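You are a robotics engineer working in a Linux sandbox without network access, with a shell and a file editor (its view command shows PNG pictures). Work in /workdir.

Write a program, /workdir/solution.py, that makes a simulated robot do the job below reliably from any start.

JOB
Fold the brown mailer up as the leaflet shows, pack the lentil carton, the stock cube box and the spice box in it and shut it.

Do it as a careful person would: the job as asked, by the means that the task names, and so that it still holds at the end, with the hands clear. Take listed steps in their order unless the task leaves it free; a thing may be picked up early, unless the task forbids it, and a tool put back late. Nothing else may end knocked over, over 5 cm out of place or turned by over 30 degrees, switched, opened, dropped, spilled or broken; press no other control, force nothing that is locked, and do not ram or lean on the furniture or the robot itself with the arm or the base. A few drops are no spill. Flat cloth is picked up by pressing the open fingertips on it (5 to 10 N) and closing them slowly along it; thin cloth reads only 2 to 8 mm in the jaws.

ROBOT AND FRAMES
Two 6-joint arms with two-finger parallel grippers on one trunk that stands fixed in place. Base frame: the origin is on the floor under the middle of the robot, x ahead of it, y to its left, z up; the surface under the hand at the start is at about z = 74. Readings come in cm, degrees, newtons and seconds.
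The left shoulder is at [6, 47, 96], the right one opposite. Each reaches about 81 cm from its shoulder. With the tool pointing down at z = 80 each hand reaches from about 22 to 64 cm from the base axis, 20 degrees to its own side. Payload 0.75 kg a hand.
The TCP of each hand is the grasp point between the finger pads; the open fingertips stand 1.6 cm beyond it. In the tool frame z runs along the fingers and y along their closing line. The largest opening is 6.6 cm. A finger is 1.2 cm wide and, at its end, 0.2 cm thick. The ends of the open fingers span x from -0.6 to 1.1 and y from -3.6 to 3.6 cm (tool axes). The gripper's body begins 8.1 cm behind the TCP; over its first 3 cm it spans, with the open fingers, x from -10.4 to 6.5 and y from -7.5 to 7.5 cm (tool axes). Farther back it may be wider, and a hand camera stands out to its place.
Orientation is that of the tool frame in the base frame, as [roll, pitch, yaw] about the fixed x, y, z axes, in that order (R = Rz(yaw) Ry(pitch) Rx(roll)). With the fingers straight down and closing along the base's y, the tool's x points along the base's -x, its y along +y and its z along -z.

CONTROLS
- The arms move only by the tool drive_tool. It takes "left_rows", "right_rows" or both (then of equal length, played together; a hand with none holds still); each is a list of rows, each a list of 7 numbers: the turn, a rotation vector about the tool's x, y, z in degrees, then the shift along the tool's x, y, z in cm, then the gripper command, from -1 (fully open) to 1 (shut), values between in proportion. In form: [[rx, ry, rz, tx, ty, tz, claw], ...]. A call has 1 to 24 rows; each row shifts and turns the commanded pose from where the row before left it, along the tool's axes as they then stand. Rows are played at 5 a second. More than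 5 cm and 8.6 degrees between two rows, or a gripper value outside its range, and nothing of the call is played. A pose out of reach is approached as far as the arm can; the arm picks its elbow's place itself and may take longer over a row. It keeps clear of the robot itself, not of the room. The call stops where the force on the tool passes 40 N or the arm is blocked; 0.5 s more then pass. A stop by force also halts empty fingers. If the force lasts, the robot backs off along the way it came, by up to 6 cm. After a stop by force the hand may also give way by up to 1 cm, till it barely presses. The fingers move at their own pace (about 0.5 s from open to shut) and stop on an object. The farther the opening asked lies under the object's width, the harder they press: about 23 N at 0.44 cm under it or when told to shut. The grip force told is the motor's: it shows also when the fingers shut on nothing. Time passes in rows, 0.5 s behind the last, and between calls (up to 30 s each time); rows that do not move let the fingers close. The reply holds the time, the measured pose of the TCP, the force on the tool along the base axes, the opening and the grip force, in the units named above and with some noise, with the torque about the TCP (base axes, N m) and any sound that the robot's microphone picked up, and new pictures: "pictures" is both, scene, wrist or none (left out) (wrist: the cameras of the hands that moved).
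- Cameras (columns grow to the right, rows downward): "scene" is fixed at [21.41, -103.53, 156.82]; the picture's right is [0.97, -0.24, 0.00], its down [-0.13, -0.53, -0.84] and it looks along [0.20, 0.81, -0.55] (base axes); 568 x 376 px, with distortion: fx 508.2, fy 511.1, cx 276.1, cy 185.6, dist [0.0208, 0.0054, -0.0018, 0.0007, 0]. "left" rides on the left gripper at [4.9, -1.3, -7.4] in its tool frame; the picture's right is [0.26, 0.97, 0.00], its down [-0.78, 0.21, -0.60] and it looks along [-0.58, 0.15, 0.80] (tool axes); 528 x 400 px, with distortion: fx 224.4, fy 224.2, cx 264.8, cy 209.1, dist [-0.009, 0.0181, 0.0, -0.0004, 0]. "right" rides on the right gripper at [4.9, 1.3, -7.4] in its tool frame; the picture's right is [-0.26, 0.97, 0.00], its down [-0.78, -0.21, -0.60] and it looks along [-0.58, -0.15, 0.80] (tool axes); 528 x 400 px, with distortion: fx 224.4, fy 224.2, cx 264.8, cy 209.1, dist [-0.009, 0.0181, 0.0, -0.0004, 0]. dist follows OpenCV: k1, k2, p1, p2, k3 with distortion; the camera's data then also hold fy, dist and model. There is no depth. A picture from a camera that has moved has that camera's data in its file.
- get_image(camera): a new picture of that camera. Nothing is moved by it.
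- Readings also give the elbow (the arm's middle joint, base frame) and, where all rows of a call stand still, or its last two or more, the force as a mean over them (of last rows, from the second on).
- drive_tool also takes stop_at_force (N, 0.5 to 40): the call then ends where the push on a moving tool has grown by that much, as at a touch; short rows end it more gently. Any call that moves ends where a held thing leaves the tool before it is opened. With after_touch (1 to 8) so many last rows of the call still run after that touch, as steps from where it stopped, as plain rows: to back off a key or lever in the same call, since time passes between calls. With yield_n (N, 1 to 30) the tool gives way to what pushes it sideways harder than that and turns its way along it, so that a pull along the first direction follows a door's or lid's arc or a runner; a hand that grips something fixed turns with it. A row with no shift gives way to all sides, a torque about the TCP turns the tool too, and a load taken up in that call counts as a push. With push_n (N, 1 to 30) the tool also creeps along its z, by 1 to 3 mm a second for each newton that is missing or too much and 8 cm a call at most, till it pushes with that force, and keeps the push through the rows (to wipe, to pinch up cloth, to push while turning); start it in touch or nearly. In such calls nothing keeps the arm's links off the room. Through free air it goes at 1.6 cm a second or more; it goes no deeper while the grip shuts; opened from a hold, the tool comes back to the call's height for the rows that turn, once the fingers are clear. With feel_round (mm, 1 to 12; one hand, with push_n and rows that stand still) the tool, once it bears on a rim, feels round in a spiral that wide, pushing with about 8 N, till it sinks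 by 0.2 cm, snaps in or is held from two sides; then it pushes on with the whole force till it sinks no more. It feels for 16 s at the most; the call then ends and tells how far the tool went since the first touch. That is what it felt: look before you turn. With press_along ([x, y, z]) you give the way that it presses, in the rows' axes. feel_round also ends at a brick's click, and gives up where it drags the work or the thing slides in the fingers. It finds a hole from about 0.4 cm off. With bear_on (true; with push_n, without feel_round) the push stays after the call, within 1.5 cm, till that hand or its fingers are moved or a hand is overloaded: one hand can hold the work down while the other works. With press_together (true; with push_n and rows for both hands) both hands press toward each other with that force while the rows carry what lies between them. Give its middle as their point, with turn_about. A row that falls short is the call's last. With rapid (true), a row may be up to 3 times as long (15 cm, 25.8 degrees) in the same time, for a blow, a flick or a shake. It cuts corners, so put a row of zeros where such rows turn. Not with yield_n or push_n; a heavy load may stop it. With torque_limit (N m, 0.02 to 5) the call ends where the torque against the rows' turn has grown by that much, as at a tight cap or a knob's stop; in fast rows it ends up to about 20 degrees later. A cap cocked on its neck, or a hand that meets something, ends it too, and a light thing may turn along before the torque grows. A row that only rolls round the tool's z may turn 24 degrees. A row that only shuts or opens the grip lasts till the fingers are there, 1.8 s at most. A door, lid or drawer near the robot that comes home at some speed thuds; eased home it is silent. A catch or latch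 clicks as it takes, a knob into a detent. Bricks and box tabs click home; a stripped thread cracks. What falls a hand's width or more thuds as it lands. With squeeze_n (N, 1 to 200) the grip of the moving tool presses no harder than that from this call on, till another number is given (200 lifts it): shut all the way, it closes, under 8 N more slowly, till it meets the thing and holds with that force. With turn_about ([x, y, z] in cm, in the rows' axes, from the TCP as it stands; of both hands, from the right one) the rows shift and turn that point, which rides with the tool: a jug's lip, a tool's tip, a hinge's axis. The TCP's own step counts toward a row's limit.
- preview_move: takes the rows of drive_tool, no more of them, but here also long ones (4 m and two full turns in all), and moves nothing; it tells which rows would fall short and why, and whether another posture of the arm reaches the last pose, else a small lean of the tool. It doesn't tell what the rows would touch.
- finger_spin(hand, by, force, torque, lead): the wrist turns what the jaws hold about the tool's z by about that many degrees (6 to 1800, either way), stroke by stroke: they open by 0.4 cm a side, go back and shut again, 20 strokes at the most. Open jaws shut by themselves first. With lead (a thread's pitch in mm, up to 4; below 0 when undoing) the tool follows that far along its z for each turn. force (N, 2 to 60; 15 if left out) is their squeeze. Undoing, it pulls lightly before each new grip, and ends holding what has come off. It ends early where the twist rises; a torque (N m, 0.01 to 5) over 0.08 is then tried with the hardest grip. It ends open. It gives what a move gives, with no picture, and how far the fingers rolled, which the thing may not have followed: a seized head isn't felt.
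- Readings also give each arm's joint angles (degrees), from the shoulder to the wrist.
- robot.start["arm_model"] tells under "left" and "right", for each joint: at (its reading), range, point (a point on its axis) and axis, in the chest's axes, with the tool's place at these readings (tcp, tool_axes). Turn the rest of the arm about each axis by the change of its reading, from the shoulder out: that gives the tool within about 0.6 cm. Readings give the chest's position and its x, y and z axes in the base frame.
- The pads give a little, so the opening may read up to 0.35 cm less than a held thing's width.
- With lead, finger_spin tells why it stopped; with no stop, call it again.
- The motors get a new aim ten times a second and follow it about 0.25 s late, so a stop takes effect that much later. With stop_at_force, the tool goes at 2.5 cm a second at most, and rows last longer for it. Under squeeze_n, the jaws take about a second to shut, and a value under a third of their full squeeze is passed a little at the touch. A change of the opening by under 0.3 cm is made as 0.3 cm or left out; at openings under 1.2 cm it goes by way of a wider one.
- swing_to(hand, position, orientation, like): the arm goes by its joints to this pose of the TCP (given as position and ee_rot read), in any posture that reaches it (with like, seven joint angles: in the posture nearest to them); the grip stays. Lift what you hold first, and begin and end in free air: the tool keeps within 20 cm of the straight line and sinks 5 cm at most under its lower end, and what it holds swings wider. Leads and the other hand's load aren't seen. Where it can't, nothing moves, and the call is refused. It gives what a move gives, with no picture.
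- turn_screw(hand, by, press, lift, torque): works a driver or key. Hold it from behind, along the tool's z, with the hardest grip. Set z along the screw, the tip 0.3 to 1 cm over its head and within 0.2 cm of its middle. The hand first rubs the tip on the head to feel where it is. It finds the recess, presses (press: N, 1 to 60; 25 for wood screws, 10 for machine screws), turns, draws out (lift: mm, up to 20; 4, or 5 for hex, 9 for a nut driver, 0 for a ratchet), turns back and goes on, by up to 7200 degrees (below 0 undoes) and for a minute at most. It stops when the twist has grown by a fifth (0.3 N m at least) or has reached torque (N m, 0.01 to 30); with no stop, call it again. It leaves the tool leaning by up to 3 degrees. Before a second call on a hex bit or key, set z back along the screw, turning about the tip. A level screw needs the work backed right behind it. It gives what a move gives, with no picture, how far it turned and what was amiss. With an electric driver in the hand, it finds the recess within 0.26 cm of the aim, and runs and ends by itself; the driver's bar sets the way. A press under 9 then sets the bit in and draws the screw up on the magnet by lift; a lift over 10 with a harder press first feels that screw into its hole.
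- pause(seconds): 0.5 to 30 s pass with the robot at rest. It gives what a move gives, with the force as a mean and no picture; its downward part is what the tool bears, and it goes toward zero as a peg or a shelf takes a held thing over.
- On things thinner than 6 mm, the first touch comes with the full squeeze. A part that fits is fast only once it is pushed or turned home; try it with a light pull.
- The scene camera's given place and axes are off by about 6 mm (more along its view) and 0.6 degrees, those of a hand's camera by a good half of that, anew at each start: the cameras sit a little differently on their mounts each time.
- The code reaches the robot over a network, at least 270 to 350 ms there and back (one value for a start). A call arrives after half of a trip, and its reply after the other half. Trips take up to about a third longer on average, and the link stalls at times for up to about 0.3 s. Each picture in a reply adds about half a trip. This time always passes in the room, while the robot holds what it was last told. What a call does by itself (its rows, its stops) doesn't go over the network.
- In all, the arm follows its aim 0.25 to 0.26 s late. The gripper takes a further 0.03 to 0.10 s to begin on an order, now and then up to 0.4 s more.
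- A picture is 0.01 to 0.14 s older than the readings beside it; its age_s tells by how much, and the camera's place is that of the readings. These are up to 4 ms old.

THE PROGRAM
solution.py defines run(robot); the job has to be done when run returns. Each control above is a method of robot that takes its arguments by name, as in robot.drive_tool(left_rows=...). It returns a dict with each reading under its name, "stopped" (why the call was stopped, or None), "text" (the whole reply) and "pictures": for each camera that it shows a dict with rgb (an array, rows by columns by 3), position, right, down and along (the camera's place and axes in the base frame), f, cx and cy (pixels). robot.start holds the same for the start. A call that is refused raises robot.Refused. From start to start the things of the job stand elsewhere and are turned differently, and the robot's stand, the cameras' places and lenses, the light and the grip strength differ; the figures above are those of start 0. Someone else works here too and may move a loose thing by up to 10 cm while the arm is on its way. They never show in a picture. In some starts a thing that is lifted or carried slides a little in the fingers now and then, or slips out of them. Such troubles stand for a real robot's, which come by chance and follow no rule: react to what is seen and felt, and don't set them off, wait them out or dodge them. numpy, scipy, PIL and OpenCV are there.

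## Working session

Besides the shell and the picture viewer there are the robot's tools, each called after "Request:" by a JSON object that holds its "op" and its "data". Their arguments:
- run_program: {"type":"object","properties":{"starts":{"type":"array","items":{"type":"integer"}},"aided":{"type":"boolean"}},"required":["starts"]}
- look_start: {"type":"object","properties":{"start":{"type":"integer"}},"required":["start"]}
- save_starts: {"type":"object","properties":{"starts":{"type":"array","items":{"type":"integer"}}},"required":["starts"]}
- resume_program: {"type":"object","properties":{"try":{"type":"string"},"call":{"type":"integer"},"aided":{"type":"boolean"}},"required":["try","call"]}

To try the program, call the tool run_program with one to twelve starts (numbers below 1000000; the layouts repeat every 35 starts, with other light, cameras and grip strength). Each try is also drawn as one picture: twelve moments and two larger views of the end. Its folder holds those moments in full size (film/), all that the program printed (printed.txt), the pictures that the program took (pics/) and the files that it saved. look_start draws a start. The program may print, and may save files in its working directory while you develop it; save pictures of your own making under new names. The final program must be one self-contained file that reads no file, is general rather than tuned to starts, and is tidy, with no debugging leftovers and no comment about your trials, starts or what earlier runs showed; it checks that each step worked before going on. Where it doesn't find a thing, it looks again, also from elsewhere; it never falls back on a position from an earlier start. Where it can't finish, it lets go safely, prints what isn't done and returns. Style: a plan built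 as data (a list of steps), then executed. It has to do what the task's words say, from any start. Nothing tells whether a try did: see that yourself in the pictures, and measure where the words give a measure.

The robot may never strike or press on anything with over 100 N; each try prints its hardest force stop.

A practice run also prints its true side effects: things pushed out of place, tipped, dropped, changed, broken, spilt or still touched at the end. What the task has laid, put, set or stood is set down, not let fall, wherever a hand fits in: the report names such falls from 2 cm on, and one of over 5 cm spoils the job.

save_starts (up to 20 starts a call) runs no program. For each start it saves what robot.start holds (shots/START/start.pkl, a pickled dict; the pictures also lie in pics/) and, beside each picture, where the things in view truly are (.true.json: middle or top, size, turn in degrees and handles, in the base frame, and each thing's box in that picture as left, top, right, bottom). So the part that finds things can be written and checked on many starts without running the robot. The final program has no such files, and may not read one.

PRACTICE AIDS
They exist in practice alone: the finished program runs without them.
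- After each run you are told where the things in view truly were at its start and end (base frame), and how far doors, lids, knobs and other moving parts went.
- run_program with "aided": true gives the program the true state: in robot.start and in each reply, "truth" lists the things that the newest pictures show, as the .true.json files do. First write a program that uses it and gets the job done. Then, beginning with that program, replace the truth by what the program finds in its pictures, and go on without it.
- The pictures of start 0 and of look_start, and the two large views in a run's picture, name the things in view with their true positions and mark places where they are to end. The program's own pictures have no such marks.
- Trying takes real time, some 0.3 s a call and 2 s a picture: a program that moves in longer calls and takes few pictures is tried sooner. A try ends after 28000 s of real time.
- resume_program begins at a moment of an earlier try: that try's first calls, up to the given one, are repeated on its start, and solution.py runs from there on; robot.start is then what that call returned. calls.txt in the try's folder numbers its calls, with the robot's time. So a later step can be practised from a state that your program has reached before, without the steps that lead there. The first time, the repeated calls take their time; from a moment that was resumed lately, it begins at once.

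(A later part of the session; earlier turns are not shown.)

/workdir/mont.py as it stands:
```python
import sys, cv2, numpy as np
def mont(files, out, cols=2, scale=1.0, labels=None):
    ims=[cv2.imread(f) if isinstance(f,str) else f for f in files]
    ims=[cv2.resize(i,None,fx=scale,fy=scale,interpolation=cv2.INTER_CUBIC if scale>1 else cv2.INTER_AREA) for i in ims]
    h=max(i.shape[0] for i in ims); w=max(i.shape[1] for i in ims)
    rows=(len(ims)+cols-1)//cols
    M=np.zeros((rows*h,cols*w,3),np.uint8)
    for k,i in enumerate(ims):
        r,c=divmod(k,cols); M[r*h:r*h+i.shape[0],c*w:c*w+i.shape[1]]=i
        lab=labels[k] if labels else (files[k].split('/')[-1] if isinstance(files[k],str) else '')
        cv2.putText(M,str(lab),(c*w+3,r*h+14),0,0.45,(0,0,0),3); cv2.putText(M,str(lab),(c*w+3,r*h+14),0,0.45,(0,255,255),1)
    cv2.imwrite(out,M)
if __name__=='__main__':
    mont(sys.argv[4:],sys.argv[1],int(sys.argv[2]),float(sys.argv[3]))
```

```bash
cd /workdir && cat src/c_cam.py src/f_find.py src/dev.py
```

```text
# ---------------------------------------------------------------- pictures

class Picture:
    """A picture with its lens.  Its frame (x right, y down, z along) is the best estimate so far."""

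    def __init__(self, data, frame, hand=None, joints=None):
        self.rgb = np.asarray(data["rgb"], np.float32)
        self.focal = vec(data["f"], data.get("fy", data["f"]))
        self.centre = vec(data["cx"], data["cy"])
        self.dist = np.array(data.get("dist", np.zeros(5)), float)
        self.frame, self.hand, self.joints = frame, hand, joints
        self.size = vec(self.rgb.shape[1], self.rgb.shape[0])
        self.grey = self.rgb.mean(axis=2)
        self.warmth = (self.rgb[..., 0] - self.rgb[..., 2]) / (self.grey + 15)
        self.green = (self.rgb[..., 1] - (self.rgb[..., 0] + self.rgb[..., 2]) / 2) / (self.grey + 15)
        hsv = cv2.cvtColor(cv2.GaussianBlur(self.rgb, (0, 0), 0.6), cv2.COLOR_RGB2HSV)
        self.hue, self.saturation = (hsv[..., 0] + 60) % 360 - 60, hsv[..., 1]
        red, green, blue = np.moveaxis(self.rgb, 2, 0)
        black = (red < 85) & (red - blue < 12 + 0.3 * self.grey) & (green - red < 8 + 0.1 * self.grey)
        robot = cv2.morphologyEx(black.astype(np.uint8), cv2.MORPH_OPEN, np.ones((6, 6), np.uint8))
        self.free = 1.0 - cv2.dilate(robot, np.ones((7, 7), np.uint8))
        self.cool, self.warm = self.table_and_card_warmth()
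        brown = np.clip(2 * (self.warmth - self.cool) / (self.warm - self.cool) - 1, -1, 1)
        self.brown = (brown * self.free * ((brown < 0) | (abs(self.hue - 36) < 12))).astype(np.float32)

    def table_and_card_warmth(self):
        """The two colours that fill the work area, under this camera's colour cast."""
        pixels = np.stack(np.meshgrid(np.arange(4, self.size[0], 5), np.arange(4, self.size[1], 5)), axis=-1)
        spots = self.on_level(pixels, TABLE)
        warmth = self.sample(self.warmth, pixels)
        use = ((abs(spots[..., 0] - 41) < 23) & (abs(spots[..., 1]) < 34) & (self.sample(self.grey, pixels) > 105)
               & (abs(self.sample(self.green, pixels)) < 0.07) & (abs(warmth - 0.12) < 0.35))
        warmth, cool, warm = warmth[use], -0.04, 0.26
        for _ in range(4):
            low = warmth < cool + 0.14
            cool = np.median(warmth[low]) if low.sum() > 25 else cool
            warm = np.percentile(warmth[~low], 35) if (~low).sum() > 25 else cool + 0.3
        return cool, float(np.clip(warm, cool + 0.2, cool + 0.36))

    def on_level(self, pixels, z):
        rays = self.rays(pixels) @ self.frame.R.T
        return self.frame.p + rays * ((z - self.frame.p[2]) / np.minimum(rays[..., 2:], -1e-3))

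    def project(self, points, frame=None):
        q = (frame or self.frame).into(points)
        xy = q[..., :2] / np.maximum(q[..., 2:], 0.5)
        xy = xy / np.maximum(1, np.linalg.norm(xy, axis=-1, keepdims=True) / 2.0)
        x, y = xy[..., 0], xy[..., 1]
        k1, k2, p1, p2, k3 = self.dist
        r2 = x * x + y * y
        radial = 1 + r2 * (k1 + r2 * (k2 + r2 * k3))
        bent = np.stack([x * radial + 2 * p1 * x * y + p2 * (r2 + 2 * x * x),
                         y * radial + 2 * p2 * x * y + p1 * (r2 + 2 * y * y)], axis=-1)
        return bent * self.focal + self.centre

    def rays(self, pixels):
        """Unit directions through these pixels, in the camera's axes."""
        pixels = np.asarray(pixels, float)
        plain = ((pixels - self.centre) / self.focal).reshape(-1, 1, 2)
        xy = cv2.undistortPoints(plain, np.eye(3), self.dist).reshape(pixels.shape)
        return unit(np.concatenate([xy, np.ones_like(xy[..., :1])], axis=-1))

    def inside(self, pixels, margin=3):
        return ((pixels > margin) & (pixels < self.size - 1 - margin)).all(axis=-1)

    @staticmethod
    def sample(image, pixels):
        return map_coordinates(image, [pixels[..., 1], pixels[..., 0]], order=1, mode="nearest")

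    def normals(self, points, tangents, outward, frame=None):
        """Pixels of edge points, and the unit normals of the edge there that point outward."""
        pixels = self.project(points, frame)
        along = self.project(points + 0.01 * tangents, frame) - pixels + 1e-9
        normal = unit(along[:, ::-1] * (1, -1))
        side = ((self.project(points + 0.01 * outward, frame) - pixels) * normal).sum(axis=1)
        return pixels, normal * np.where(side < 0, -1, 1)[:, None]


def given_frame(data):
    return Frame(data["position"], nearest_rotation(np.array([data["right"], data["down"], data["along"]]).T))


def find_steps(profiles, offsets, width, allowed=None):
    """Where each profile falls most steeply (to a fraction of a sample), and by how much."""
    total = np.cumsum(np.pad(profiles, ((0, 0), (width + 1, width)), mode="edge"), axis=1)
    n = profiles.shape[1]
    fall = (total[:, width:width + n] - total[:, :n] - total[:, 2 * width + 1:] + total[:, width + 1:width + 1 + n]) / width
    score = fall * (1 - 0.35 * (offsets / offsets[-1]) ** 2)
    best = np.clip((score if allowed is None else np.where(allowed, score, -1e3)).argmax(axis=1), 1, n - 2)
    rows = np.arange(len(best))
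    a, b, c = (fall[rows, best + k] for k in (-1, 0, 1))
    fraction = np.clip((a - c) / (2 * np.minimum(a - 2 * b + c, -1e-9)), -1, 1)
    peak = (b >= a) & (b >= c) & (True if allowed is None else allowed[rows, best])
    return offsets[best] + fraction * (offsets[1] - offsets[0]), np.where(peak, b, 0.0)


def finger_edges(opening):
    """Points on the outline of both fingers as a hand camera sees it, in the tool's frame."""
    points, tangents, outward = [], [], []
    for s in (-1, 1):
        near, far, back, pad, middle = (vec(x, s * (opening / 2 + y), z) for x, y, z in (
            (0.892, 0.034, 1.737), (-0.094, -0.005, 1.643), (1.708, 1.663, -2.2), (-1.56, 0.383, -2.6),
            (0.3, 0.5, -0.5)))
        for a, b, shares in ((near, far, np.linspace(0.2, 0.8, 6)), (near, back, np.linspace(0.05, 0.95, 12)),
                             (far, pad, np.linspace(0.05, 0.95, 12))):
            for share in shares:
                points.append(a + share * (b - a))
                tangents.append(unit(b - a))
                outward.append(unit(points[-1] - middle))
    return np.array(points), np.array(tangents), np.array(outward)


def fit_mount(picture, mount, opening):
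    """Where the camera truly sits on the hand, from the dark fingers in its picture."""
    points, tangents, outward = finger_edges(opening)
    spread = vec(0.3, 0.3, 0.35, 0.22, 0.22, 0.22)
    change = np.zeros(6)
    for reach in (32, 24, 14, 8, 4, 3):
        pixels, normal = picture.normals(points, tangents, outward, mount.nudged(change))
        offsets = np.arange(-reach, reach + 0.1, 0.5)
        grey = picture.sample(picture.grey, pixels[:, None] + offsets[:, None] * normal[:, None])
        dark = np.roll(grey, 5, axis=1) < 80
        shift, fall = find_steps(-grey, offsets, 3, dark if reach > 4 else None)
        seen = pixels + shift[:, None] * normal
        weight = (fall > 25) / 0.4

        def gaps(x):
            return ((picture.project(points, mount.nudged(x)) - seen) * normal).sum(axis=1)
        for _ in range(3):
            robust = weight / np.sqrt(1 + (gaps(change) / (0.2 * reach)) ** 2)
            change, _ = least_squares(lambda x: np.r_[gaps(x) * robust, x / spread], change, 1)
    return mount.nudged(change), np.mean((weight > 0) & (abs(gaps(change)) < 1))


def skyline(picture, box, angles, camera):
    """The edge points of the mailer that this picture should show against the background."""
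    frames = panel_frames(angles)
    eye = box.into(camera.p)
    names, flat, points, tangents, outward = [], [], [], [], []
    for name, frame in frames.items():
        edge, normal = EDGES[name]
        names += [name] * len(edge)
        tangent = np.cross(normal, [0, 0, 1])
        sight = unit(edge - frame.into(eye))
        across = unit(np.cross(sight, tangent))
        across *= np.where((across * normal).sum(axis=1) < 0, -1, 1)[:, None]
        facing = (sight * normal).sum(axis=1) < 0
        lift = np.sign(across[:, 2]) * np.where(facing, 0.25, 1.0) * CARD / 2
        flat.append(edge + lift[:, None] * vec(0, 0, 1))
        points.append(frame.out(flat[-1]))
        tangents.append(tangent @ frame.R.T)
        outward.append(across @ frame.R.T)
    flat, points, tangents, outward = map(np.concatenate, (flat, points, tangents, outward))
    distance = np.linalg.norm(points - eye, axis=1)
    keep = picture.inside(picture.project(box.out(points), camera))
    for gap in (0.25, 0.6):
        keep &= np.isinf(first_hit(frames, eye, unit(points + gap * outward - eye))[0])
    keep &= abs(first_hit(frames, eye, unit(points - 0.3 * outward - eye))[0] - distance) < 3
    return np.array(names)[keep], flat[keep], points[keep], tangents[keep], outward[keep]


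def measure_skyline(picture, box, angles, reach, camera):
    """Looks along the edge normals for the step from brown card to the cooler background.

    Returns the panel, flat place, pixel and normal of each edge point found, and how many were in clear view.
    """
    names, flat, points, tangents, outward = skyline(picture, box, angles, camera)
    if not len(names):
        return names, flat, np.zeros((0, 2)), np.zeros((0, 2)), 0
    pixels, normal = picture.normals(box.out(points), tangents @ box.R.T, outward @ box.R.T, camera)
    offsets = np.arange(-reach - 1, reach + 1.1, 0.5)
    line = pixels[:, None] + offsets[:, None] * normal[:, None]
    warmth = picture.sample(picture.warmth, line)
    clear = (picture.sample(picture.free, line) > 0.99) & picture.inside(line)
    shift, fall = find_steps(np.clip(warmth, picture.cool, picture.warm), offsets, 4, clear)
    good = fall > 0.4 * (picture.warm - picture.cool)
    in_view = int(clear[:, len(offsets) // 2].sum())
    return names[good], flat[good], (pixels + shift[:, None] * normal)[good], normal[good], in_view


# ---------------------------------------------------------------- finding the blank, and calibrating on it

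def top_view(picture, z, step):
    """The pixels of a grid on a level plane, with which of them the picture shows."""
    x, y = np.meshgrid(np.arange(5, 80, step), np.arange(-50, 50, step), indexing="ij")
    grid = np.stack([x, y, np.full_like(x, z)], axis=-1)
    pixels = picture.project(grid)
    return grid, pixels, picture.inside(pixels) & (picture.sample(picture.free, pixels) > 0.99)


def find_blank(pictures):
    """The place of the flat blank that best matches the brown in these pictures, and how well it does."""
    step, evidence = 0.5, 0
    for picture in pictures:
        grid, pixels, shown = top_view(picture, TABLE + CARD, step)
        brown = (picture.sample(picture.warmth, pixels) - picture.cool) / (picture.warm - picture.cool)
        brown[(abs(picture.sample(picture.green, pixels)) > 0.09) | (brown > 2.2)] = 0
        evidence = evidence + shown * np.clip(2 * brown - 1, -1, 1)
    evidence = np.pad(np.clip(evidence, -1, 1), 64).astype(np.float32)
    x, y = np.meshgrid(*[np.arange(-64, 65) * step] * 2, indexing="ij")
    best = (-1, None)
    for yaw in np.arange(-60, 61, 2.0):
        flat = np.stack([x, y, 0 * x], axis=-1) @ rot_z(yaw)
        card = np.any([in_panel(name, flat) for name in PANELS], axis=0).astype(np.uint8)
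        rim = cv2.dilate(card, np.ones((9, 9), np.uint8)) - card
        match = cv2.matchTemplate(evidence, card.astype(np.float32) - rim, cv2.TM_CCORR) / (card.sum() + rim.sum())
        index = np.unravel_index(match.argmax(), match.shape)
        if match[index] > best[0]:
            best = (match[index], on_table(*grid[index][:2], yaw))
    return best[1], best[0]


def fit_camera(picture, box, angles, spread, reaches):
    """Moves the picture's frame till the mailer's edges fit; returns the fit's information and its size."""
    start, change = picture.frame, np.zeros(6)
    for reach in reaches:
        _, flat, seen, normal, _ = measure_skyline(picture, box, angles, reach, picture.frame)
        points = box.out(flat)

        def gaps(x):
            return ((picture.project(points, start.nudged(x)) - seen) * normal).sum(axis=1)
        for _ in range(3):
            weight = 1 / (1 + (gaps(change) / (0.25 * reach)) ** 2)
            change, information = least_squares(lambda x: np.r_[gaps(x) * weight, x / spread], change, 1)
        picture.frame = start.nudged(change)
    return information, int((abs(gaps(change)) < 0.7).sum())


def add_view(cell, picture, rough):
    """Keeps a picture of the flat blank for the calibration, if enough of its outline fits."""
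    spread = vec(0.8, 0.8, 0.8, 2.5, 2.5, 2.5) if rough else vec(0.4, 0.4, 0.4, 1, 1, 1)
    information, count = fit_camera(picture, cell.box, {}, spread, (24, 16, 10, 6, 3, 3) if rough else (10, 6, 3, 3))
    if count >= 50:
        floor = np.diag(vec(0.05, 0.05, 0.05, 0.15, 0.15, 0.15) ** 2) * (1 if picture.hand else 0.05)
        weight = np.linalg.cholesky(np.linalg.inv(np.linalg.inv(information) + floor)).T
        cell.views.append((picture.hand, picture.joints, cell.box.inverse() @ picture.frame, weight))
    return count >= 50


def calibrate(cell):
    """Fits both arms' errors, the scene camera and the blank's place to all views of the flat blank."""
    scene = given_frame(cell.robot.start["pictures"]["scene"])
    spread = np.r_[np.tile([1.0, 1.0, 1.2, 2.5, 2.0, 2.5, 0.3, 0.3, 0.3, 0.06, 0.06, 0.12], 2),
                   [0.5, 0.5, 0.8, 0.4, 0.4, 0.4], [20, 20, 40]]
    start = cell.box

    def unpack(x):
        return {"left": x[:12], "right": x[12:24]}, scene.nudged(x[24:30]), start.nudged([*x[30:32], 0, 0, 0, x[32]])

    def misfits(x):
        errors, scene_frame, box = unpack(x)
        result = []
        for hand, joints, seen, weight in cell.views:
            arm = cell.arms.get(hand)
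            camera = arm.true_tool(joints, errors[hand]) @ arm.mount if hand else scene_frame
            gap = (box @ seen).inverse() @ camera
            result.append(weight @ np.r_[gap.p, rotvec(gap.R)])
        return np.array(result)

    x, trust = np.zeros(33), np.ones((len(cell.views), 1))
    for _ in range(4):
        x, _ = least_squares(lambda x: np.r_[(misfits(x) * trust).ravel(), x / spread], x, 1)
        sizes = np.linalg.norm(misfits(x), axis=1, keepdims=True)
        trust = 1 / np.sqrt(1 + (sizes / 6) ** 2)
    errors, cell.scene, cell.box = unpack(x)
    for hand, arm in cell.arms.items():
        arm.errors = errors[hand]
    return sizes.ravel()


LOOKOUTS = [((-2, -17, 19), (50, -5, 0)), ((0, -15, 9), (90, 0, 0)), ((-1, -12, 9), (90, 35, 70)),
            ((-4, -8, 9), (10, 20, 0)), ((2, -10, 9), (70, 35, -60))]


def survey(cell):
    """Finds the blank and learns each arm's errors from several views of it."""
    cell.views = []
    for hand, arm in cell.arms.items():
        arm.mount, share = fit_mount(cell.picture(hand), arm.mount, arm.width)
        if share < 0.5:
            raise Failed(f"the {hand} camera does not show its fingers")
    pictures = [cell.picture(camera) for camera in ("scene", *HANDS)]
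    cell.box, _ = find_blank(pictures)
    for picture in pictures:
        add_view(cell, picture, True)
    calibrate(cell)
    for hand, arm in cell.arms.items():
        cell.swing(hand, arm.tip)
    for number, (p, angles) in enumerate(LOOKOUTS):
        centre = on_table(min(cell.box.p[0], 34), cell.box.p[1] / 2, 0)
        both(cell, lambda hand: [hand.at(p, angles, WIDEST, 4, frame=centre)])
        for hand in HANDS:
            add_view(cell, cell.picture(hand), number < 2)
        calibrate(cell)
    both(cell, lambda hand: [hand.here((0, -6, 6))])


def is_surveyed(cell):
    """Whether the blank still lies where it did while the arms were calibrated on it."""
    before = cell.box
    look(cell)
    return near(before, cell.box, 0.5, 1.5)


# ================= dev harness
import pickle, traceback, base64, zlib, io
np.set_printoptions(linewidth=200, suppress=True, precision=1)
LOG = []; LINES = []; STATE = None; FIRST = 0; LAST = 99; HOOK = None
LONG = {'front wall':'front','back wall':'back','lid':'lid','tuck flap':'flap'}; SHORT = {'front':'F','back':'B','lid':'lid','flap':'flap'}
for _h in HANDS:
    for _a,_b,_c in (('front ear','fe','front ear'),('back ear','be','back ear'),('outer wall','o','outer'),('wall top','t','top'),('inner wall','i','inner'),('lid wing','w','wing')):
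        SHORT[_h+' '+_c]=_h[0].upper()+_b; LONG[_h+' '+_a]=_h+' '+_c
def note(*a): LINES.append(' '.join(map(str,a)))
class Counted:
    def __init__(s,robot,n): s.r,s.n,s.start,s.Refused,s.T,s.tag=robot,n,robot.start,robot.Refused,{},''
    def __getattr__(s,k):
        f=getattr(s.r,k)
        def g(**a):
            try: r=f(**a)
            except s.Refused as e: s.n+=1; note('    refused',k,str(e)[:150]); raise
            s.n+=1; i=r['text'].find('heard:')
            if i>=0: note('    #',s.n,r['text'][i:i+60].split('\n')[0])
            if r.get('stopped'): note('    #',s.n,'STOP',r['stopped'][:62],[f.name+':'+str(f.lineno) for f in traceback.extract_stack()[-7:-1] if f.name not in('go','move','play','both','counted')][-1:])
            s.T.update(truth_of(r))
            return r
        return g
def truth_of(reply): return {t['name']:t for t in reply.get('truth',[])}
def true_box(T):
    m=T.get('brown mailer')
    if not m: return None
    ys=[m['yaw']+90]
    for k,off in (('front wall',-90),('back wall',90),('left outer wall',0),('right outer wall',180)):
        t=T.get('brown mailer '+k)
        if t and 'axis' in t: ys.append((np.degrees(np.arctan2(t['axis'][1],t['axis'][0]))+off-ys[0]+180)%360-180+ys[0])
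    return on_table(*m['centre'][:2],np.mean(ys))
def true_angles(T): return {v:T['brown mailer '+k]['now'] for k,v in LONG.items() if 'brown mailer '+k in T}
_picture=Cell.picture
def picture(cell,camera,reply=None):
    r=reply or cell.take(cell.robot.get_image(camera=camera)); pic=_picture(cell,camera,r); d=dict(r['pictures'][camera])
    d['rgb']=cv2.imencode('.png',np.asarray(d['rgb'],np.uint8))[1]
    LOG.append(dict(n=cell.robot.n,tag=cell.robot.tag,by=traceback.extract_stack()[-2].name,cam=camera,data=d,frame=(pic.frame.p,pic.frame.R),box=cell.box and (cell.box.p,cell.box.R),truth=truth_of(r),angles=dict(cell.angles),
        gauge=(cell.gauge.p,cell.gauge.R) if hasattr(cell,'gauge') else None,tips={h:(a.tip.p,a.tip.R,a.width) for h,a in cell.arms.items()}))
    return pic
Cell.picture=picture
_look,_fine,_fit_good,_calibrate=look,fine_fit,fit_good,calibrate
SHARES=[]
def fine_fit(*a):
    r=_fine(*a); SHARES.append(round(float(r[2]),2)); return r
def calibrate(cell):
    cell.sizes=_calibrate(cell)
def look(cell,expected=None,**k):
    cell.robot.T={}; SHARES.clear(); n=len(LOG)
    try: return _look(cell,expected,**k)
    finally:
        for l in LOG[n:]: l['expected']=expected or {}; l['result']=(cell.box.p,cell.box.R,dict(cell.angles))
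        T=cell.robot.T; b=true_box(T); A=true_angles(T); s=f'  look {cell.box.p[:2]} {cell.box.yaw:.1f} q{SHARES}'
        if b is not None:
            if not hasattr(cell,'gauge') or cell.robot.tag.startswith('0'): cell.gauge=cell.box@b.inverse(); s+=f' gauge {cell.gauge.out(b.p)[:2]-b.p[:2]} {cell.gauge.yaw:.1f} {cell.sizes.round().astype(int)}'
            e=(cell.gauge@b).inverse()@cell.box; s+=f' err {e.p[:2]} {e.yaw:.1f}'+(f" TILT {T['brown mailer']['tilt']}" if T['brown mailer']['tilt'] else '')
        for n in SHORT:
            est=cell.angles.get(n,0)
            if n in (expected or {}) or abs(A.get(n,est)-est)>5: s+=f" {SHORT[n]}={est:.0f}"+(f"/{A[n]:.0f}" if n in A else '')
        note(s)
def fit_good(cell,picture,good,guess):
    p,share=_fit_good(cell,picture,good,guess); t=LOG[-1]['truth'].get(good.name); s=f'  {good.name[:5]} {(picture.hand or "scene")[0]} {p.p[:2]} {p.yaw:.0f} s{share:.2f}'
    if p.p[2]>TABLE+0.1: q=cell.box.inverse()@p; s+=f' in {q.p[:2]} {q.yaw:.0f}'
    if t and hasattr(cell,'gauge'): e=(cell.gauge@on_table(*t['centre'][:2],t['yaw']+90)).inverse()@p; s+=f" err {e.p[:2]} {(e.yaw+90)%180-90:.0f}"+(f" TILT {t['tilt']} z{t['centre'][2]}" if t['tilt'] else '')
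    note(s); return p,share
def show(cell,tag,cams=('scene',)):
    cell.robot.T={}; old,cell.robot.tag=cell.robot.tag,tag
    for c in cams: cell.picture(c)
    T=cell.robot.T; b=true_box(T); cell.robot.tag=old
    note(f'   [{tag}]',*((f'{(cell.box.inverse()@cell.gauge@b).p[:2]} {(cell.box.inverse()@cell.gauge@b).yaw:.1f} t{T["brown mailer"]["tilt"]}',) if b is not None else ()),*[f'{SHORT[n]}={a:.0f}' for n,a in true_angles(T).items() if abs(a-cell.angles.get(n,0))>3],
      '|',*[f"{h[0]} {cell.box.into(a.tip.p)} e{cell.box.R.T@(a.tip.p-cell.planned_tip(h).p)} w{a.width} F{a.force.round(0)}" for h,a in cell.arms.items() if a.tip.p[2]<86 or h in cams])
def checkpoint(cell,name):
    d={k:v for k,v in cell.__dict__.items() if k not in('robot','reply','hands','goods')}; d['goods']={g.name:p for g,p in cell.goods.items()}
    class P(pickle.Pickler):
        def persistent_id(s,o):
            if isinstance(o,(Frame,Arm)): return (type(o).__name__,o.__dict__)
    with open(f'state_{name}.pkl','wb') as f: P(f).dump((cell.robot.n,name,d))
def restore(robot,blob):
    global FIRST
    class U(pickle.Unpickler):
        def persistent_load(s,p):
            o=object.__new__(globals()[p[0]]); o.__dict__.update(p[1]); return o
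    n,FIRST,d=U(io.BytesIO(zlib.decompress(base64.b64decode(blob)))).load()
    cell=object.__new__(Cell); cell.locked={}; cell.__dict__.update(d); cell.robot=Counted(robot,n); cell.reply=robot.start; cell.take(robot.start)
    cell.hands={h:Hand(cell,h) for h in HANDS}; cell.goods={g:d['goods'][g.name] for g in GOODS if g.name in d['goods']}
    return cell
_look_inside=look_inside
def look_inside(cell,hand,goods):
    cell.robot.T={}; SHARES.clear()
    try: return _look_inside(cell,hand,goods)
    finally:
        b=true_box(cell.robot.T); LOG[-1]['result']=(cell.box.p,cell.box.R,dict(cell.angles))
        if b is not None: e=(cell.gauge@b).inverse()@cell.box; note(f'  inside q{SHARES} err {e.p[:2]} {e.yaw:.1f}',*[f'{g.name[:2]} {corners_in_box(cell,g)[:,1].min():.1f}..{corners_in_box(cell,g)[:,1].max():.1f}' for g in goods])
_back_off=back_off
def back_off(cell):
    import sys; note('  FAILED:',str(sys.exc_info()[1])[:100]); show(cell,'fail',('scene',*HANDS)); _back_off(cell)
_move=Cell.move; TRACE=set()
MOVES=[]
def move(cell,**k):
    try: _move(cell,**k)
    finally:
        if cell.box is not None: MOVES.append(f"#{cell.robot.n} "+' '.join(f'{f.name}:{f.lineno}' for f in [f for f in traceback.extract_stack() if f.name not in('go','move','both')][-1:])+' '+' '.join(f"{h[0]} {cell.box.into(a.tip.p)} e{cell.box.R.T@(a.tip.p-cell.planned_tip(h).p)} r{np.linalg.norm(rotvec(a.tip.R.T@cell.planned_tip(h).R)):.0f} w{a.width} F{(cell.box.R.T@a.force).round(0)}" for h,a in cell.arms.items() if h in k or a.push.any()))
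    f=[f for f in traceback.extract_stack() if f.name in TRACE]
    if f: show(cell,f'{f[-1].name[:4]}{f[-1].lineno}',('scene',*[h for h in HANDS if h in k and 'cams' in TRACE]))
Cell.move=move
def run(robot):
    cell=restore(robot,STATE) if STATE else Cell(Counted(robot,0)); result='done'
    try:
        if HOOK: HOOK(cell)
        for number,step in enumerate(PLAN):
            if not FIRST<=number<=LAST: continue
            checkpoint(cell,number); cell.robot.tag=f'{number}'; note(f'{number} {step.words} #{cell.robot.n}')
            def counted(cell,*a,f=step.action): note('  try'); return f(cell,*a)
            trouble=carry_out(cell,step._replace(action=counted))
            if trouble: result=f'FAILED at {number} {step.words}: {trouble}'; break
        else: checkpoint(cell,LAST+1); note(f'end #{cell.robot.n}')
    except Exception: result='CRASH '+traceback.format_exc()[-900:]
    print(result); note(result)
    pickle.dump(LOG,open('log.pkl','wb')); open('moves.txt','w').write('\n'.join(MOVES)+'\n'); open('dev.txt','w').write('\n'.join(LINES)+'\n')
```

```bash
cd /workdir && ls runs | tail -20; cat sum.py view.py; grep -n "" runs/066_start34/dev.txt | sed -n '1,200p' | cut -c1-260 | sed -n '15,140p'
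```

```text
062_start0
062_start1
062_start14
062_start2
063_start1
064_start14
065_start0
065_start1
065_start14
065_start2
065_start31
065_start5
066_start0
066_start1
066_start12
066_start2
066_start31
066_start34
066_start7
066_start9
# sum.py [count | first-last] : one compact block per run
import sys,glob,re
a=sys.argv[1] if len(sys.argv)>1 else '1'; R=sorted(glob.glob('runs/*'))
R=[r for r in R if int(a.split('-')[0])<=int(r[5:8])<=int(a.split('-')[1])] if '-' in a else R[-int(a):]
for r in R:
    try: T=open(r+'/dev.txt').read().split('\n')
    except OSError: print(r,'no dev'); continue
    out=[]; step=None; steps={}
    for l in T:
        m=re.match(r'(\d+) .* #(\d+)$',l)
        if m: step=int(m[1]); steps[step]=[]; continue
        if step is not None: steps[step].append(l)
    errs=[max(abs(float(x)) for x in m.split()) for l in T if l.startswith(('  look','  inside')) for m in re.findall(r'err \[([^\]]*)\]',l)]
    qs=[float(m.split(',')[-1]) for l in T if l.startswith('  look') for m in re.findall(r'q\[([^\]]+)\]',l)]
    for n,L in steps.items():
        tries=sum(l=='  try' for l in L); looks=[l for l in L if l.startswith('  look')]; s=''
        want={5:'Ri',6:'Rfe',7:'Li',8:'Lbe',9:'B',11:'F',12:'R.e',13:'L.e',14:'[FB]',15:'L[ti]',17:'R[ti]',26:'Lw',27:'Rw',29:'lid|flap'}.get(n)
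        if want: s='>'.join(','.join(x.split('/')[-1] for x in re.findall(r' (?:%s)=([-\d/]+)'%want,l)) for l in looks)
        clicks=sum(l.count('click') for l in L if 'heard' in l); other=[l.split('heard:')[1].strip()[:20] for l in L if 'heard' in l and 'click' not in l]
        ins=[l for l in L if l.startswith('  inside')]
        if ins and n>=22: s+=' '.join(re.findall(r'[a-z]{2} -?[\d.]+\.\.-?[\d.]+',ins[-1]))
        fails=[l[10:60] for l in L if l.startswith('  FAILED')]
        if s or tries>1 or clicks or other or fails: out.append(f"{n}{'x%d'%tries if tries>1 else ''}:{s}{'c'*clicks}"+''.join(f' !{o}' for o in other+fails))
    print(r[5:],'|',[l for l in T if l][-1][:150],f'| err {max(errs,default=0)} q {min(qs,default=0)}'); print('   ',' '.join(out))
# view.py run [tagprefix[:cam]...] : montage of logged pictures; -o draws the estimated model
import sys,pickle,glob,numpy as np,cv2
from mont import mont
from dry import *
args=[a for a in sys.argv[1:] if a[0]!='-']
d=sorted(glob.glob("runs/*"))[-1] if args[0]=="last" else glob.glob("runs/%03d_start%s"%(int(args[0].split(".")[0]),args[0].split(".")[1] if "." in args[0] else "*"))[0]
L=pickle.load(open(d+'/log.pkl','rb')); sel=args[1:]; ims=[];labs=[]
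def match(s,l):
    if s[0]=='#': a,_,b=s[1:].partition('-'); return int(a)<=l['n']<=int(b or a)
    t,_,c=s.partition(':'); return (l['tag']==t or not t.isdigit() and l['tag'].startswith(t)) and l['cam'].startswith(c)
L=[l for l in L if not sel or any(match(s,l) for s in sel)]
W=420 if len(L)>4 else 640
if len(L)>12: W=320
for l in L:
    rgb=cv2.imdecode(l['data']['rgb'],1); pic=Picture({**l['data'],'rgb':rgb},Frame(*l['frame'])); im=np.ascontiguousarray(rgb[...,::-1]); o=np.zeros(2); S=W/528
    box=Frame(*l['result'][:2]) if 'result' in l else Frame(*l['box']) if l['box'] else on_table(35,0,0)
    if l['cam']=='scene' and '-f' not in sys.argv:
        r=int(pic.focal[0]*26/np.linalg.norm(pic.frame.p-box.p)); c=pic.project(box.out((2,0,7))).astype(int); o=np.maximum(c-(r,int(r*0.757)),0); im=im[o[1]:o[1]+int(2*r*0.757),o[0]:o[0]+2*r]; S=W/(2*r)
    im=cv2.resize(im,None,fx=S,fy=S,interpolation=cv2.INTER_CUBIC); im=(255*(im/255.)**0.75).astype(np.uint8)
    if '-o' in sys.argv:
        for rim in np.split(pic.project(mailer_rims(box,l['result'][2] if 'result' in l else l['angles'])),RIM_ENDS): cv2.polylines(im,[((rim-o+0.5)*S).astype(np.int32)],True,(255,0,0),1)
    can=np.zeros((int(W*0.757),W,3),np.uint8); h,w=min(im.shape[0],can.shape[0]),min(im.shape[1],W); can[:h,:w]=im[:h,:w]
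    ims.append(can); labs.append(f"{l['tag']}:{l['cam'][0]} #{l['n']}")
mont(ims,'v/a.png',1290//W,1.0,labs); print(d,len(ims))
15:  stock l [53.9 24.7] 0 s0.74 err [ 0.4 -0.1] 1
16:  stock s [55.4 28.2] 5 s0.66 err [0.1 0. ] -3
17:3 set the spice box aside #69
18:  try
19:  spice s [ 57.6 -21.1] 8 s0.61 err [-0. -0.] -0
20:  spice s [ 57.6 -21.1] 8 s0.61 err [-0. -0.] -0
21:4 slide the blank between the hands #72
22:  try
23:  look [34.1  1.8] 11.7 q[0.92] err [0.1 0. ] -0.1
24:5 lift the right side's edge #81
25:  try
26:  look [33.7  1.6] 11.4 q[0.92] err [0.1 0.1] -0.5 Ri=-0/0
27:  try
28:  look [33.4  1.4] 10.9 q[0.93] err [0.  0.1] -0.2 Ri=0/0
29:  try
30:  look [33.4  1.2] 10.9 q[0.93] err [0.1 0.1] -0.3 Ri=0/0
31:  try
32:  look [33.4  1.5] 11.6 q[0.91] err [0.  0.1] -0.2 Ri=16/17
33:6 lift the right front ear #138
34:  try
35:  look [33.3  2.2] 13.0 q[0.93] err [ 0.1 -0. ] 0.1 Rfe=16/17
36:7 lift the left side's edge #152
37:  try
38:  look [33.5  1.5] 12.4 q[0.91] err [0. 0.] -0.1 Li=17/17
39:8 lift the left back ear #166
40:  try
41:  look [33.4  1.1] 11.3 q[0.9] err [0.1 0. ] -0.5 Lbe=14/15
42:9 raise the back wall #180
43:  try
44:  look [35.9  0.3] 26.2 q[0.85] err [-0.1 -0. ] -0.0 B=82 lid=-0 Lbe=-16/-15 Rbe=-18
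45:10 slide the blank outward #203
46:  try
47:  look [42.1  3.4] 3.8 q[0.79] err [ 0.1 -0.1] 0.0
48:11 raise the front wall #214
49:  try
50:  look [41.8  3.5] 4.8 q[0.72] err [-0.  -0.1] -0.1 F=84 Lfe=-17/-18 Rfe=-8/-9
51:12 fold the right ears in #235
52:  try
53:  look [41.8  3.3] 4.9 q[0.8] err [-0.1 -0.2] 0.1 Rfe=99/92 Rbe=91/93
54:13 fold the left ears in #254
55:  try
56:  look [41.9  3.3] 5.0 q[0.8] err [-0.1 -0.1] 0.1 Lfe=84/96 Lbe=93/94 Rfe=99/92
57:14 push the walls upright #273
58:  try
59:  look [42.1  3.5] 4.7 q[0.77] err [ 0.  -0.1] -0.2 F=88 B=90 Lfe=84/96 Rfe=99/88
60:15 roll the left side in #288
61:  try
62:   [roll1466] [-0.   0.1] 0.2 t0 Lfe=96 Rfe=88 Rbe=93 | r [-1.6 -4.5  1.1] e[ 0.2  0.  -0. ] w0.0 F[1. 0. 2.]
63:   [roll1466] [0.1 0.1] 0.2 t0 Lfe=96 Rfe=88 Rbe=93 | r [-1.6 -4.4  0.4] e[ 0.2  0.1 -0. ] w0.0 F[ 6.  5. 14.]
64:   [roll1469] [-0.   0.1] 0.2 t0 Rfe=88 Rbe=93 | l [ 0.1 21.6  2.8] e[0.1 0.  0. ] w5.0 F[-3.  1.  4.] r [-1.7 -4.4  0.4] e[ 0.1  0.1 -0. ] w0.0 F[ 4.  5. 13.]
65:   [roll1470] [-0.   0.1] 0.2 t0 Lo=25 Rfe=88 Rbe=93 | l [ 0.  21.6  8.9] e[ 0.  -0.  -0.1] w5.0 F[ 5. -1. -5.] r [-1.7 -4.4  0.4] e[ 0.1  0.1 -0. ] w0.0 F[ 2.  3. 13.]
66:   [roll1472] [-0.   0.1] 0.2 t0 Lfe=96 Lo=80 Lt=4 Li=24 Rfe=88 Rbe=93 | l [-3.1 11.2  7.1] e[ 0.2  0.2 -0.1] w1.48 F[-3.  3.  3.] r [-1.7 -4.4  0.4] e[ 0.1  0.1 -0. ] w0.0 F[ 2.  3. 13.]
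67:   [roll1474] [-0.   0.1] 0.2 t0 Lfe=96 Lo=91 Lt=14 Li=36 Rfe=88 Rbe=93 | l [-3.   9.4  6.6] e[0.3 0.1 0.1] w3.0 F[-5.  7.  7.] r [-1.7 -4.4  0.4] e[ 0.1  0.1 -0. ] w0.0 F[ 2.  3. 13.]
68:   [roll1477] [-0.  0.] 0.2 t0 Lfe=96 Lo=90 Lt=86 Li=37 Rfe=88 Rbe=93 | l [-2.9  8.8  3.7] e[ 0.4  0.1 -0.3] w3.92 F[0. 1. 6.] r [-1.7 -4.4  0.4] e[ 0.1  0.1 -0. ] w0.0 F[ 2.  3. 14.]
69:   [roll1481] [-0.  0.] 0.2 t0 Lfe=96 Lo=90 Lt=99 Li=37 Rfe=88 Rbe=93 | l [-2.9  8.   2.7] e[0.4 0.2 0. ] w4.24 F[-3.  5.  2.] r [-1.7 -4.4  0.4] e[ 0.1  0.1 -0. ] w0.0 F[ 2.  2. 13.]
70:   [roll1485] [-0.  0.] 0.2 t0 Lfe=90 Lo=89 Lt=75 Li=96 Rfe=88 Rbe=93 | l [-2.9  9.3  1.7] e[ 0.4  0.  -0. ] w1.64 F[ 8. -7. -6.] r [-1.7 -4.5  0.4] e[ 0.1  0.  -0. ] w0.0 F[ 1.  0. 15.]
71:   [roll1488] [-0.  0.] 0.2 t0 Lfe=90 Lo=89 Lt=75 Li=96 Rfe=88 Rbe=93 | l [-3.2  9.4  1.9] e[ 0.1 -0.1 -0.1] w1.92 F[ 5. -6. -5.] r [-1.7 -4.5  0.4] e[ 0.1  0.  -0. ] w0.0 F[ 1.  1. 14.]
72:   [roll1489] [-0.1  0.1] 0.6 t0 Lfe=90 Lo=89 Lt=72 Li=102 Rfe=88 Rbe=93 | l [-3.3  9.4  2. ] e[-0. -0. -0.] w1.44 F[ 4. -6. -0.] r [-1.7 -4.5  0.4] e[ 0.1  0.  -0. ] w0.0 F[ 1.  0. 14.]
73:    # 320 heard: click, click
74:   [roll1490] [-0.1  0.1] 0.6 t0 Lfe=90 Lo=90 Lt=81 Li=100 Rfe=88 Rbe=93 | l [-3.3  9.7  1. ] e[-0.   0.3 -0.3] w0.88 F[ 1. -2. 13.] r [-1.7 -4.4  0.4] e[ 0.1  0.1 -0. ] w0.0 F[ 0.  1. 13.]
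75:   [roll1491] [-0.1  0.1] 0.6 t0 Lfe=90 Lo=90 Lt=81 Li=100 Rfe=88 Rbe=93 | l [-3.3  9.7  1. ] e[-0.   0.2 -0.3] w0.84 F[-1.  2.  4.] r [-1.7 -4.4  0.4] e[ 0.1  0.1 -0. ] w0.0 F[-0. -1. 15.]
76:   [roll1492] [-0.1  0.1] 0.6 t0 Lfe=90 Lo=90 Lt=81 Li=98 Rfe=88 Rbe=93 | l [-3.2  9.7  1. ] e[ 0.1  0.2 -0.3] w1.44 F[-1.  0.  3.] r [-1.8 -4.4  0.4] e[ 0.1  0.1 -0. ] w0.0 F[-0.  0. 15.]
77:   [roll1495] [-0.1  0.1] 0.6 t0 Lfe=90 Lo=90 Lt=81 Li=98 Rfe=88 Rbe=93 | l [-3.3  9.4  8.8] e[ 0. -0. -0.] w2.48 F[ 0.  0. -4.] r [-1.8 -4.4  0.4] e[ 0.1  0.1 -0. ] w0.0 F[-0.  1. 14.]
78:   [roll1496] [-0.1  0.1] 0.6 t0 Lt=81 Rfe=88 Rbe=93 | r [-1.8 -4.4  0.4] e[ 0.1  0.1 -0. ] w0.0 F[ 1.  1. 14.]
79:   [roll1500] [-0.1  0.1] 0.6 t0 Lfe=90 Lo=90 Lt=81 Li=98 Rfe=88 Rbe=93 |
80:  look [41.9  3.5] 5.2 q[0.81] err [-0.  -0.1] -0.0 Lfe=81/90 Lo=88/90 Lt=100/81 Li=86/98 Rfe=100/88
81:16 slide the box to the left #338
82:  try
83:  look [41.6 10.7] 1.6 q[0.81] err [-0.  -0.1] 0.0 Lt=100/84 Li=86/95 Rfe=100/88
84:17 roll the right side in #349
85:  try
86:   [roll1464] [-0.1  0.2] -0.7 t0 Lt=95 Rfe=88 | l [-2.9  8.7  6.1] e[ 0.1 -0.1  0.2] w0.0 F[-2.  1. 22.]
87:   [roll1469] [-0.1  0.2] -0.7 t0 Lt=95 | l [-2.9  8.7  6.1] e[ 0.1 -0.1  0.2] w0.0 F[-2. -0. 22.] r [ -0.  -21.5   2.7] e[-0.   0.  -0.1] w5.0 F[-5. -2.  4.]
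88:   [roll1470] [0.  0.3] -0.3 t0 Lt=95 Ro=23 | l [-2.9  8.7  6. ] e[ 0.1 -0.1  0.1] w0.0 F[-1. -0. 22.] r [  0.1 -21.5   9. ] e[ 0.1  0.1 -0.1] w5.0 F[ 6.  4. -5.]
89:   [roll1472] [0.  0.3] -0.3 t0 Lt=95 Rfe=88 Rbe=92 Ro=75 Rt=4 Ri=23 | l [-2.9  8.7  6. ] e[ 0.1 -0.1  0.1] w0.0 F[-2. -0. 22.] r [ -3.  -11.3   7.1] e[ 0.3 -0.2 -0.1] w1.48 F[-5. -5.  3.]
90:   [roll1474] [0.  0.3] -0.0 t0 Lt=95 Rfe=90 Rbe=92 Ro=90 Rt=9 Ri=28 | l [-2.9  8.7  6. ] e[ 0.1 -0.1  0.1] w0.0 F[-0. -2. 20.] r [-3.  -9.4  6.6] e[ 0.3 -0.1  0.1] w3.0 F[-6. -7.  5.]
91:   [roll1477] [0.5 7. ] -5.4 t0 Lt=95 Rfe=90 Ro=44 | l [-3.5  9.5  4.5] e[-0.5  0.7 -1.4] w0.0 F[ 2. -0.  3.] r [-3.4 -9.   3. ] e[-0.1 -0.3 -1. ] w3.88 F[-3. -4.  2.]
92:   [roll1481] [ 1.  11.5] -11.1 t0 Lt=94 Rfe=90 Ro=52 Ri=22 | l [-3.6  9.5  4.4] e[-0.6  0.7 -1.5] w0.0 F[ 0. -0.  2.] r [-3.2 -7.9  2.6] e[ 0.1 -0.1 -0.1] w4.28 F[ -6. -12.   3.]
93:   [roll1485] [ 1.  12.9] -9.2 t0 Lt=94 Rfe=90 Ro=39 | l [-3.6  9.6  4.3] e[-0.6  0.8 -1.6] w0.0 F[-1.  0.  2.] r [-3.3 -9.2  1.6] e[ 0.   0.  -0.1] w1.48 F[ 7. 14. -4.]
94:   [roll1488] [ 1.  12.9] -9.2 t0 Lt=94 Rfe=90 Ro=39 | l [-3.6  9.6  4.3] e[-0.6  0.8 -1.6] w0.0 F[-1. -0.  2.] r [-3.3 -9.4  1.9] e[ 0.   0.1 -0.1] w1.88 F[ 8. 12. -4.]
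95:   [roll1489] [ 1.  12.9] -9.2 t0 Lt=94 Rfe=90 Ro=39 | l [-3.6  9.6  4.3] e[-0.6  0.8 -1.6] w0.0 F[0. 1. 3.] r [-3.2 -9.4  2. ] e[ 0.1  0.  -0. ] w0.0 F[ 6. 12. -2.]
96:   [roll1490] [ 1.  12.9] -9.2 t0 Lt=94 Rfe=90 Ro=35 | l [-3.6  9.6  4.3] e[-0.6  0.8 -1.6] w0.0 F[ 1. -1.  2.] r [ -3.6 -10.1   0.2] e[-0.3 -0.6 -1.1] w0.0 F[ 2.  3. 12.]
97:   [roll1491] [ 1.  12.9] -9.2 t0 Lt=94 Rfe=90 Ro=35 | l [-3.6  9.6  4.3] e[-0.6  0.8 -1.6] w0.0 F[-0.  0.  3.] r [-3.6 -9.9  0.3] e[-0.3 -0.5 -1. ] w0.0 F[-5. -8.  2.]
98:   [roll1492] [ 1.  12.9] -9.2 t0 Lt=94 Rfe=90 Ro=35 | l [-3.6  9.6  4.3] e[-0.6  0.8 -1.6] w0.0 F[-0.  0.  2.] r [-3.5 -9.9  0.3] e[-0.2 -0.5 -1. ] w1.52 F[-3. -7. -1.]
99:   [roll1488] [ 0.9 12.9] -9.2 t0 Lt=94 Rfe=90 Ro=35 | l [-3.6  9.6  4.3] e[-0.6  0.8 -1.6] w0.0 F[-1.  1.  3.] r [-3.5 -9.6  1.7] e[-0.2 -0.2 -0.3] w1.92 F[ 0.  1. -4.]
100:   [roll1489] [ 0.9 12.9] -9.2 t0 Lt=94 Rfe=90 Ro=35 | l [-3.6  9.6  4.3] e[-0.6  0.8 -1.6] w0.0 F[0. 1. 1.] r [-3.3 -9.6  1.9] e[ 0.  -0.1 -0.1] w0.0 F[ 0. -0. -4.]
101:   [roll1490] [ 0.9 12.9] -9.2 t0 Lt=94 Rfe=90 Ro=35 | l [-3.6  9.6  4.3] e[-0.6  0.8 -1.6] w0.0 F[ 1. -1.  0.] r [ -3.6 -10.    0.2] e[-0.3 -0.5 -1.1] w0.0 F[ 0.  2. 12.]
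102:   [roll1491] [ 0.9 12.9] -9.2 t0 Lt=94 Rfe=90 Ro=35 | l [-3.6  9.7  4.2] e[-0.6  0.9 -1.7] w0.0 F[ 0. -0.  2.] r [-3.5 -9.8  0.3] e[-0.2 -0.4 -1. ] w0.0 F[-0. -1.  0.]
103:   [roll1492] [ 0.9 12.9] -9.2 t0 Lt=94 Rfe=90 Ro=35 | l [-3.6  9.7  4.2] e[-0.6  0.9 -1.7] w0.0 F[1. 0. 2.] r [-3.5 -9.8  0.3] e[-0.2 -0.4 -1. ] w1.52 F[1. 1. 0.]
104:   [roll1488] [ 0.9 12.9] -9.2 t0 Lt=94 Rfe=90 Ro=35 | l [-3.6  9.7  4.2] e[-0.6  0.9 -1.7] w0.0 F[-0.  0.  1.] r [-3.4 -9.6  1.7] e[-0.1 -0.2 -0.3] w1.92 F[ 1.  2. -4.]
105:   [roll1489] [ 0.9 12.9] -9.2 t0 Lt=94 Rfe=90 Ro=35 | l [-3.6  9.7  4.2] e[-0.6  0.9 -1.7] w0.0 F[0. 0. 2.] r [-3.3 -9.5  1.8] e[-0.  -0.1 -0.2] w0.0 F[ 2.  4. -3.]
106:   [roll1490] [ 0.9 12.9] -9.2 t0 Lt=94 Rfe=90 Ro=35 | l [-3.6  9.7  4.2] e[-0.6  0.9 -1.7] w0.0 F[0. 0. 2.] r [ -3.6 -10.    0.2] e[-0.3 -0.5 -1.1] w0.0 F[-2. -3. 11.]
107:   [roll1491] [ 0.9 12.9] -9.2 t0 Lt=94 Rfe=90 Ro=35 | l [-3.6  9.7  4.2] e[-0.6  0.9 -1.7] w0.0 F[0. 0. 1.] r [-3.6 -9.9  0.3] e[-0.3 -0.4 -1. ] w0.0 F[ 1.  1. -0.]
108:   [roll1492] [ 0.9 12.9] -9.2 t0 Lt=94 Rfe=90 Ro=35 | l [-3.6  9.7  4.2] e[-0.6  0.9 -1.7] w0.0 F[-1. -0.  2.] r [-3.5 -9.9  0.3] e[-0.2 -0.4 -1. ] w1.52 F[-4. -7.  1.]
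109:   [roll1495] [ 0.9 12.9] -9.2 t0 Lt=94 Rfe=90 Ro=35 | l [-3.6  9.7  4.2] e[-0.6  0.9 -1.7] w0.0 F[ 1. -0.  2.] r [-3.4 -9.5  8.6] e[-0.1 -0.  -0.2] w2.48 F[-0.  1. -4.]
110:   [roll1496] [ 0.9 12.9] -9.4 t0 Lt=94 Rfe=90 Ro=35 | l [-3.6  9.7  4.2] e[-0.6  0.9 -1.7] w0.0 F[-0. -0.  1.]
111:   [roll1498] [ 0.9 12.9] -9.4 t0 Lfe=90 Lt=94 Rfe=90 |
112:  look [42.2 23.7] -7.0 q[0.69] err [0.1 0. ] 0.8 Lfe=84/90 Lt=102/94 Rfe=100/90 Ro=34 Rt=-1 Ri=24/18
113:  try
114:   [roll1464] [ 0. -0.] -0.8 t0 Lfe=90 Lo=90 Lt=94 Rfe=90 | l [-2.9  8.7  6.5] e[ 0.1 -0.1  0.6] w0.0 F[-7.  3. 38.]
115:   [roll1469] [ 0.  -0.1] -0.8 t0 Lfe=90 Lo=90 Lt=94 Ri=18 | l [-2.9  8.7  6.5] e[ 0.1 -0.1  0.6] w0.0 F[-7.  3. 38.] r [  0.  -21.6   2.7] e[ 0.1 -0.1 -0.1] w4.96 F[-4. -5.  4.]
116:   [roll1470] [ 0.  -0.1] -0.8 t0 Lfe=90 Lo=90 Lt=94 Ro=44 Ri=19 | l [-2.8  8.7  6.5] e[ 0.2 -0.1  0.6] w0.0 F[-7.  4. 38.] r [  0.1 -21.5   9.1] e[0.1 0.1 0. ] w4.96 F[ 5.  6. -5.]
117:   [roll1472] [ 0.  -0.1] -0.9 t0 Lfe=90 Lo=90 Lt=94 Rfe=90 Ro=80 Ri=19 | l [-2.8  8.7  6.5] e[ 0.2 -0.1  0.6] w0.0 F[-7.  2. 36.] r [ -3.1 -11.2   7. ] e[ 0.2 -0.2 -0.2] w1.48 F[-4. -8.  3.]
118:   [roll1474] [ 0.1 -0.1] -0.9 t0 Lfe=90 Lo=90 Lt=94 Rfe=91 Ro=90 Rt=12 Ri=31 | l [-2.8  8.7  6.5] e[ 0.2 -0.1  0.6] w0.0 F[-8.  2. 35.] r [-2.8 -9.6  6.4] e[ 0.5 -0.3 -0.1] w2.96 F[ -7. -11.   5.]
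119:   [roll1477] [ 0.1 -0.1] -0.9 t0 Lfe=90 Lo=90 Lt=94 Rfe=90 Ro=88 Rt=98 Ri=36 | l [-2.8  8.7  6.5] e[ 0.2 -0.1  0.6] w0.0 F[-7.  2. 35.] r [-2.7 -9.   3.5] e[ 0.5 -0.3 -0.5] w3.92 F[-1. -3.  7.]
120:  FAILED: the right hand cannot reach [38.1 16.  77.3]
121:   [fail] [ 0.1 -0.1] -0.8 t0 Lfe=90 Lo=90 Lt=94 Rfe=90 Ro=88 Rt=98 Ri=36 | l [-2.8  8.7  6.5] e[ 0.2 -0.1  0.6] w0.0 F[-8.  2. 36.] r [-2.8 -9.   3.4] e[ 0.5 -0.3 -0.6] w3.92 F[-1. -1.  5.]
122:    # 431 STOP stopped in row 2 (left hand): the force on the tool passed its ['back_off:1712']
123:  look [42.6 24.2] -7.7 q[0.75] err [0.1 0.1] 0.6 Lfe=83/90 Lt=103/95 Rfe=100/90 Ro=52/50 Rt=47/58 Ri=28/19
124:  try
125:    # 444 STOP stopped in row 21 (left hand): the force on the tool passed it ['roll_side:1464']
126:  FAILED: stopped in row 21 (left hand): the force on the tool passed its limit at 44 N (the readings are from
127:   [fail] [ 0.2 -0.2] -0.6 t0 Lfe=90 Lt=94 Rfe=90 Ri=19 | l [-2.8  8.7  6.7] e[0. 0. 0.] w0.0 F[-2. -1.  2.] r [ -2.5 -38.   15. ] e[0. 0. 0.] w6.6 F[-0.  0.  0.]
128:  look [42.9 24.3] -8.0 q[0.7] err [0.2 0.3] 0.3 Lt=104/94 Rfe=100/90 Ro=49 Rt=40 Ri=35/19
129:FAILED at 17 roll the right side in: stopped in row 21 (left hand): the force on the tool passed its limit at 44 N (the readings are from after the stop); the commanded pose is now the measured one
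```

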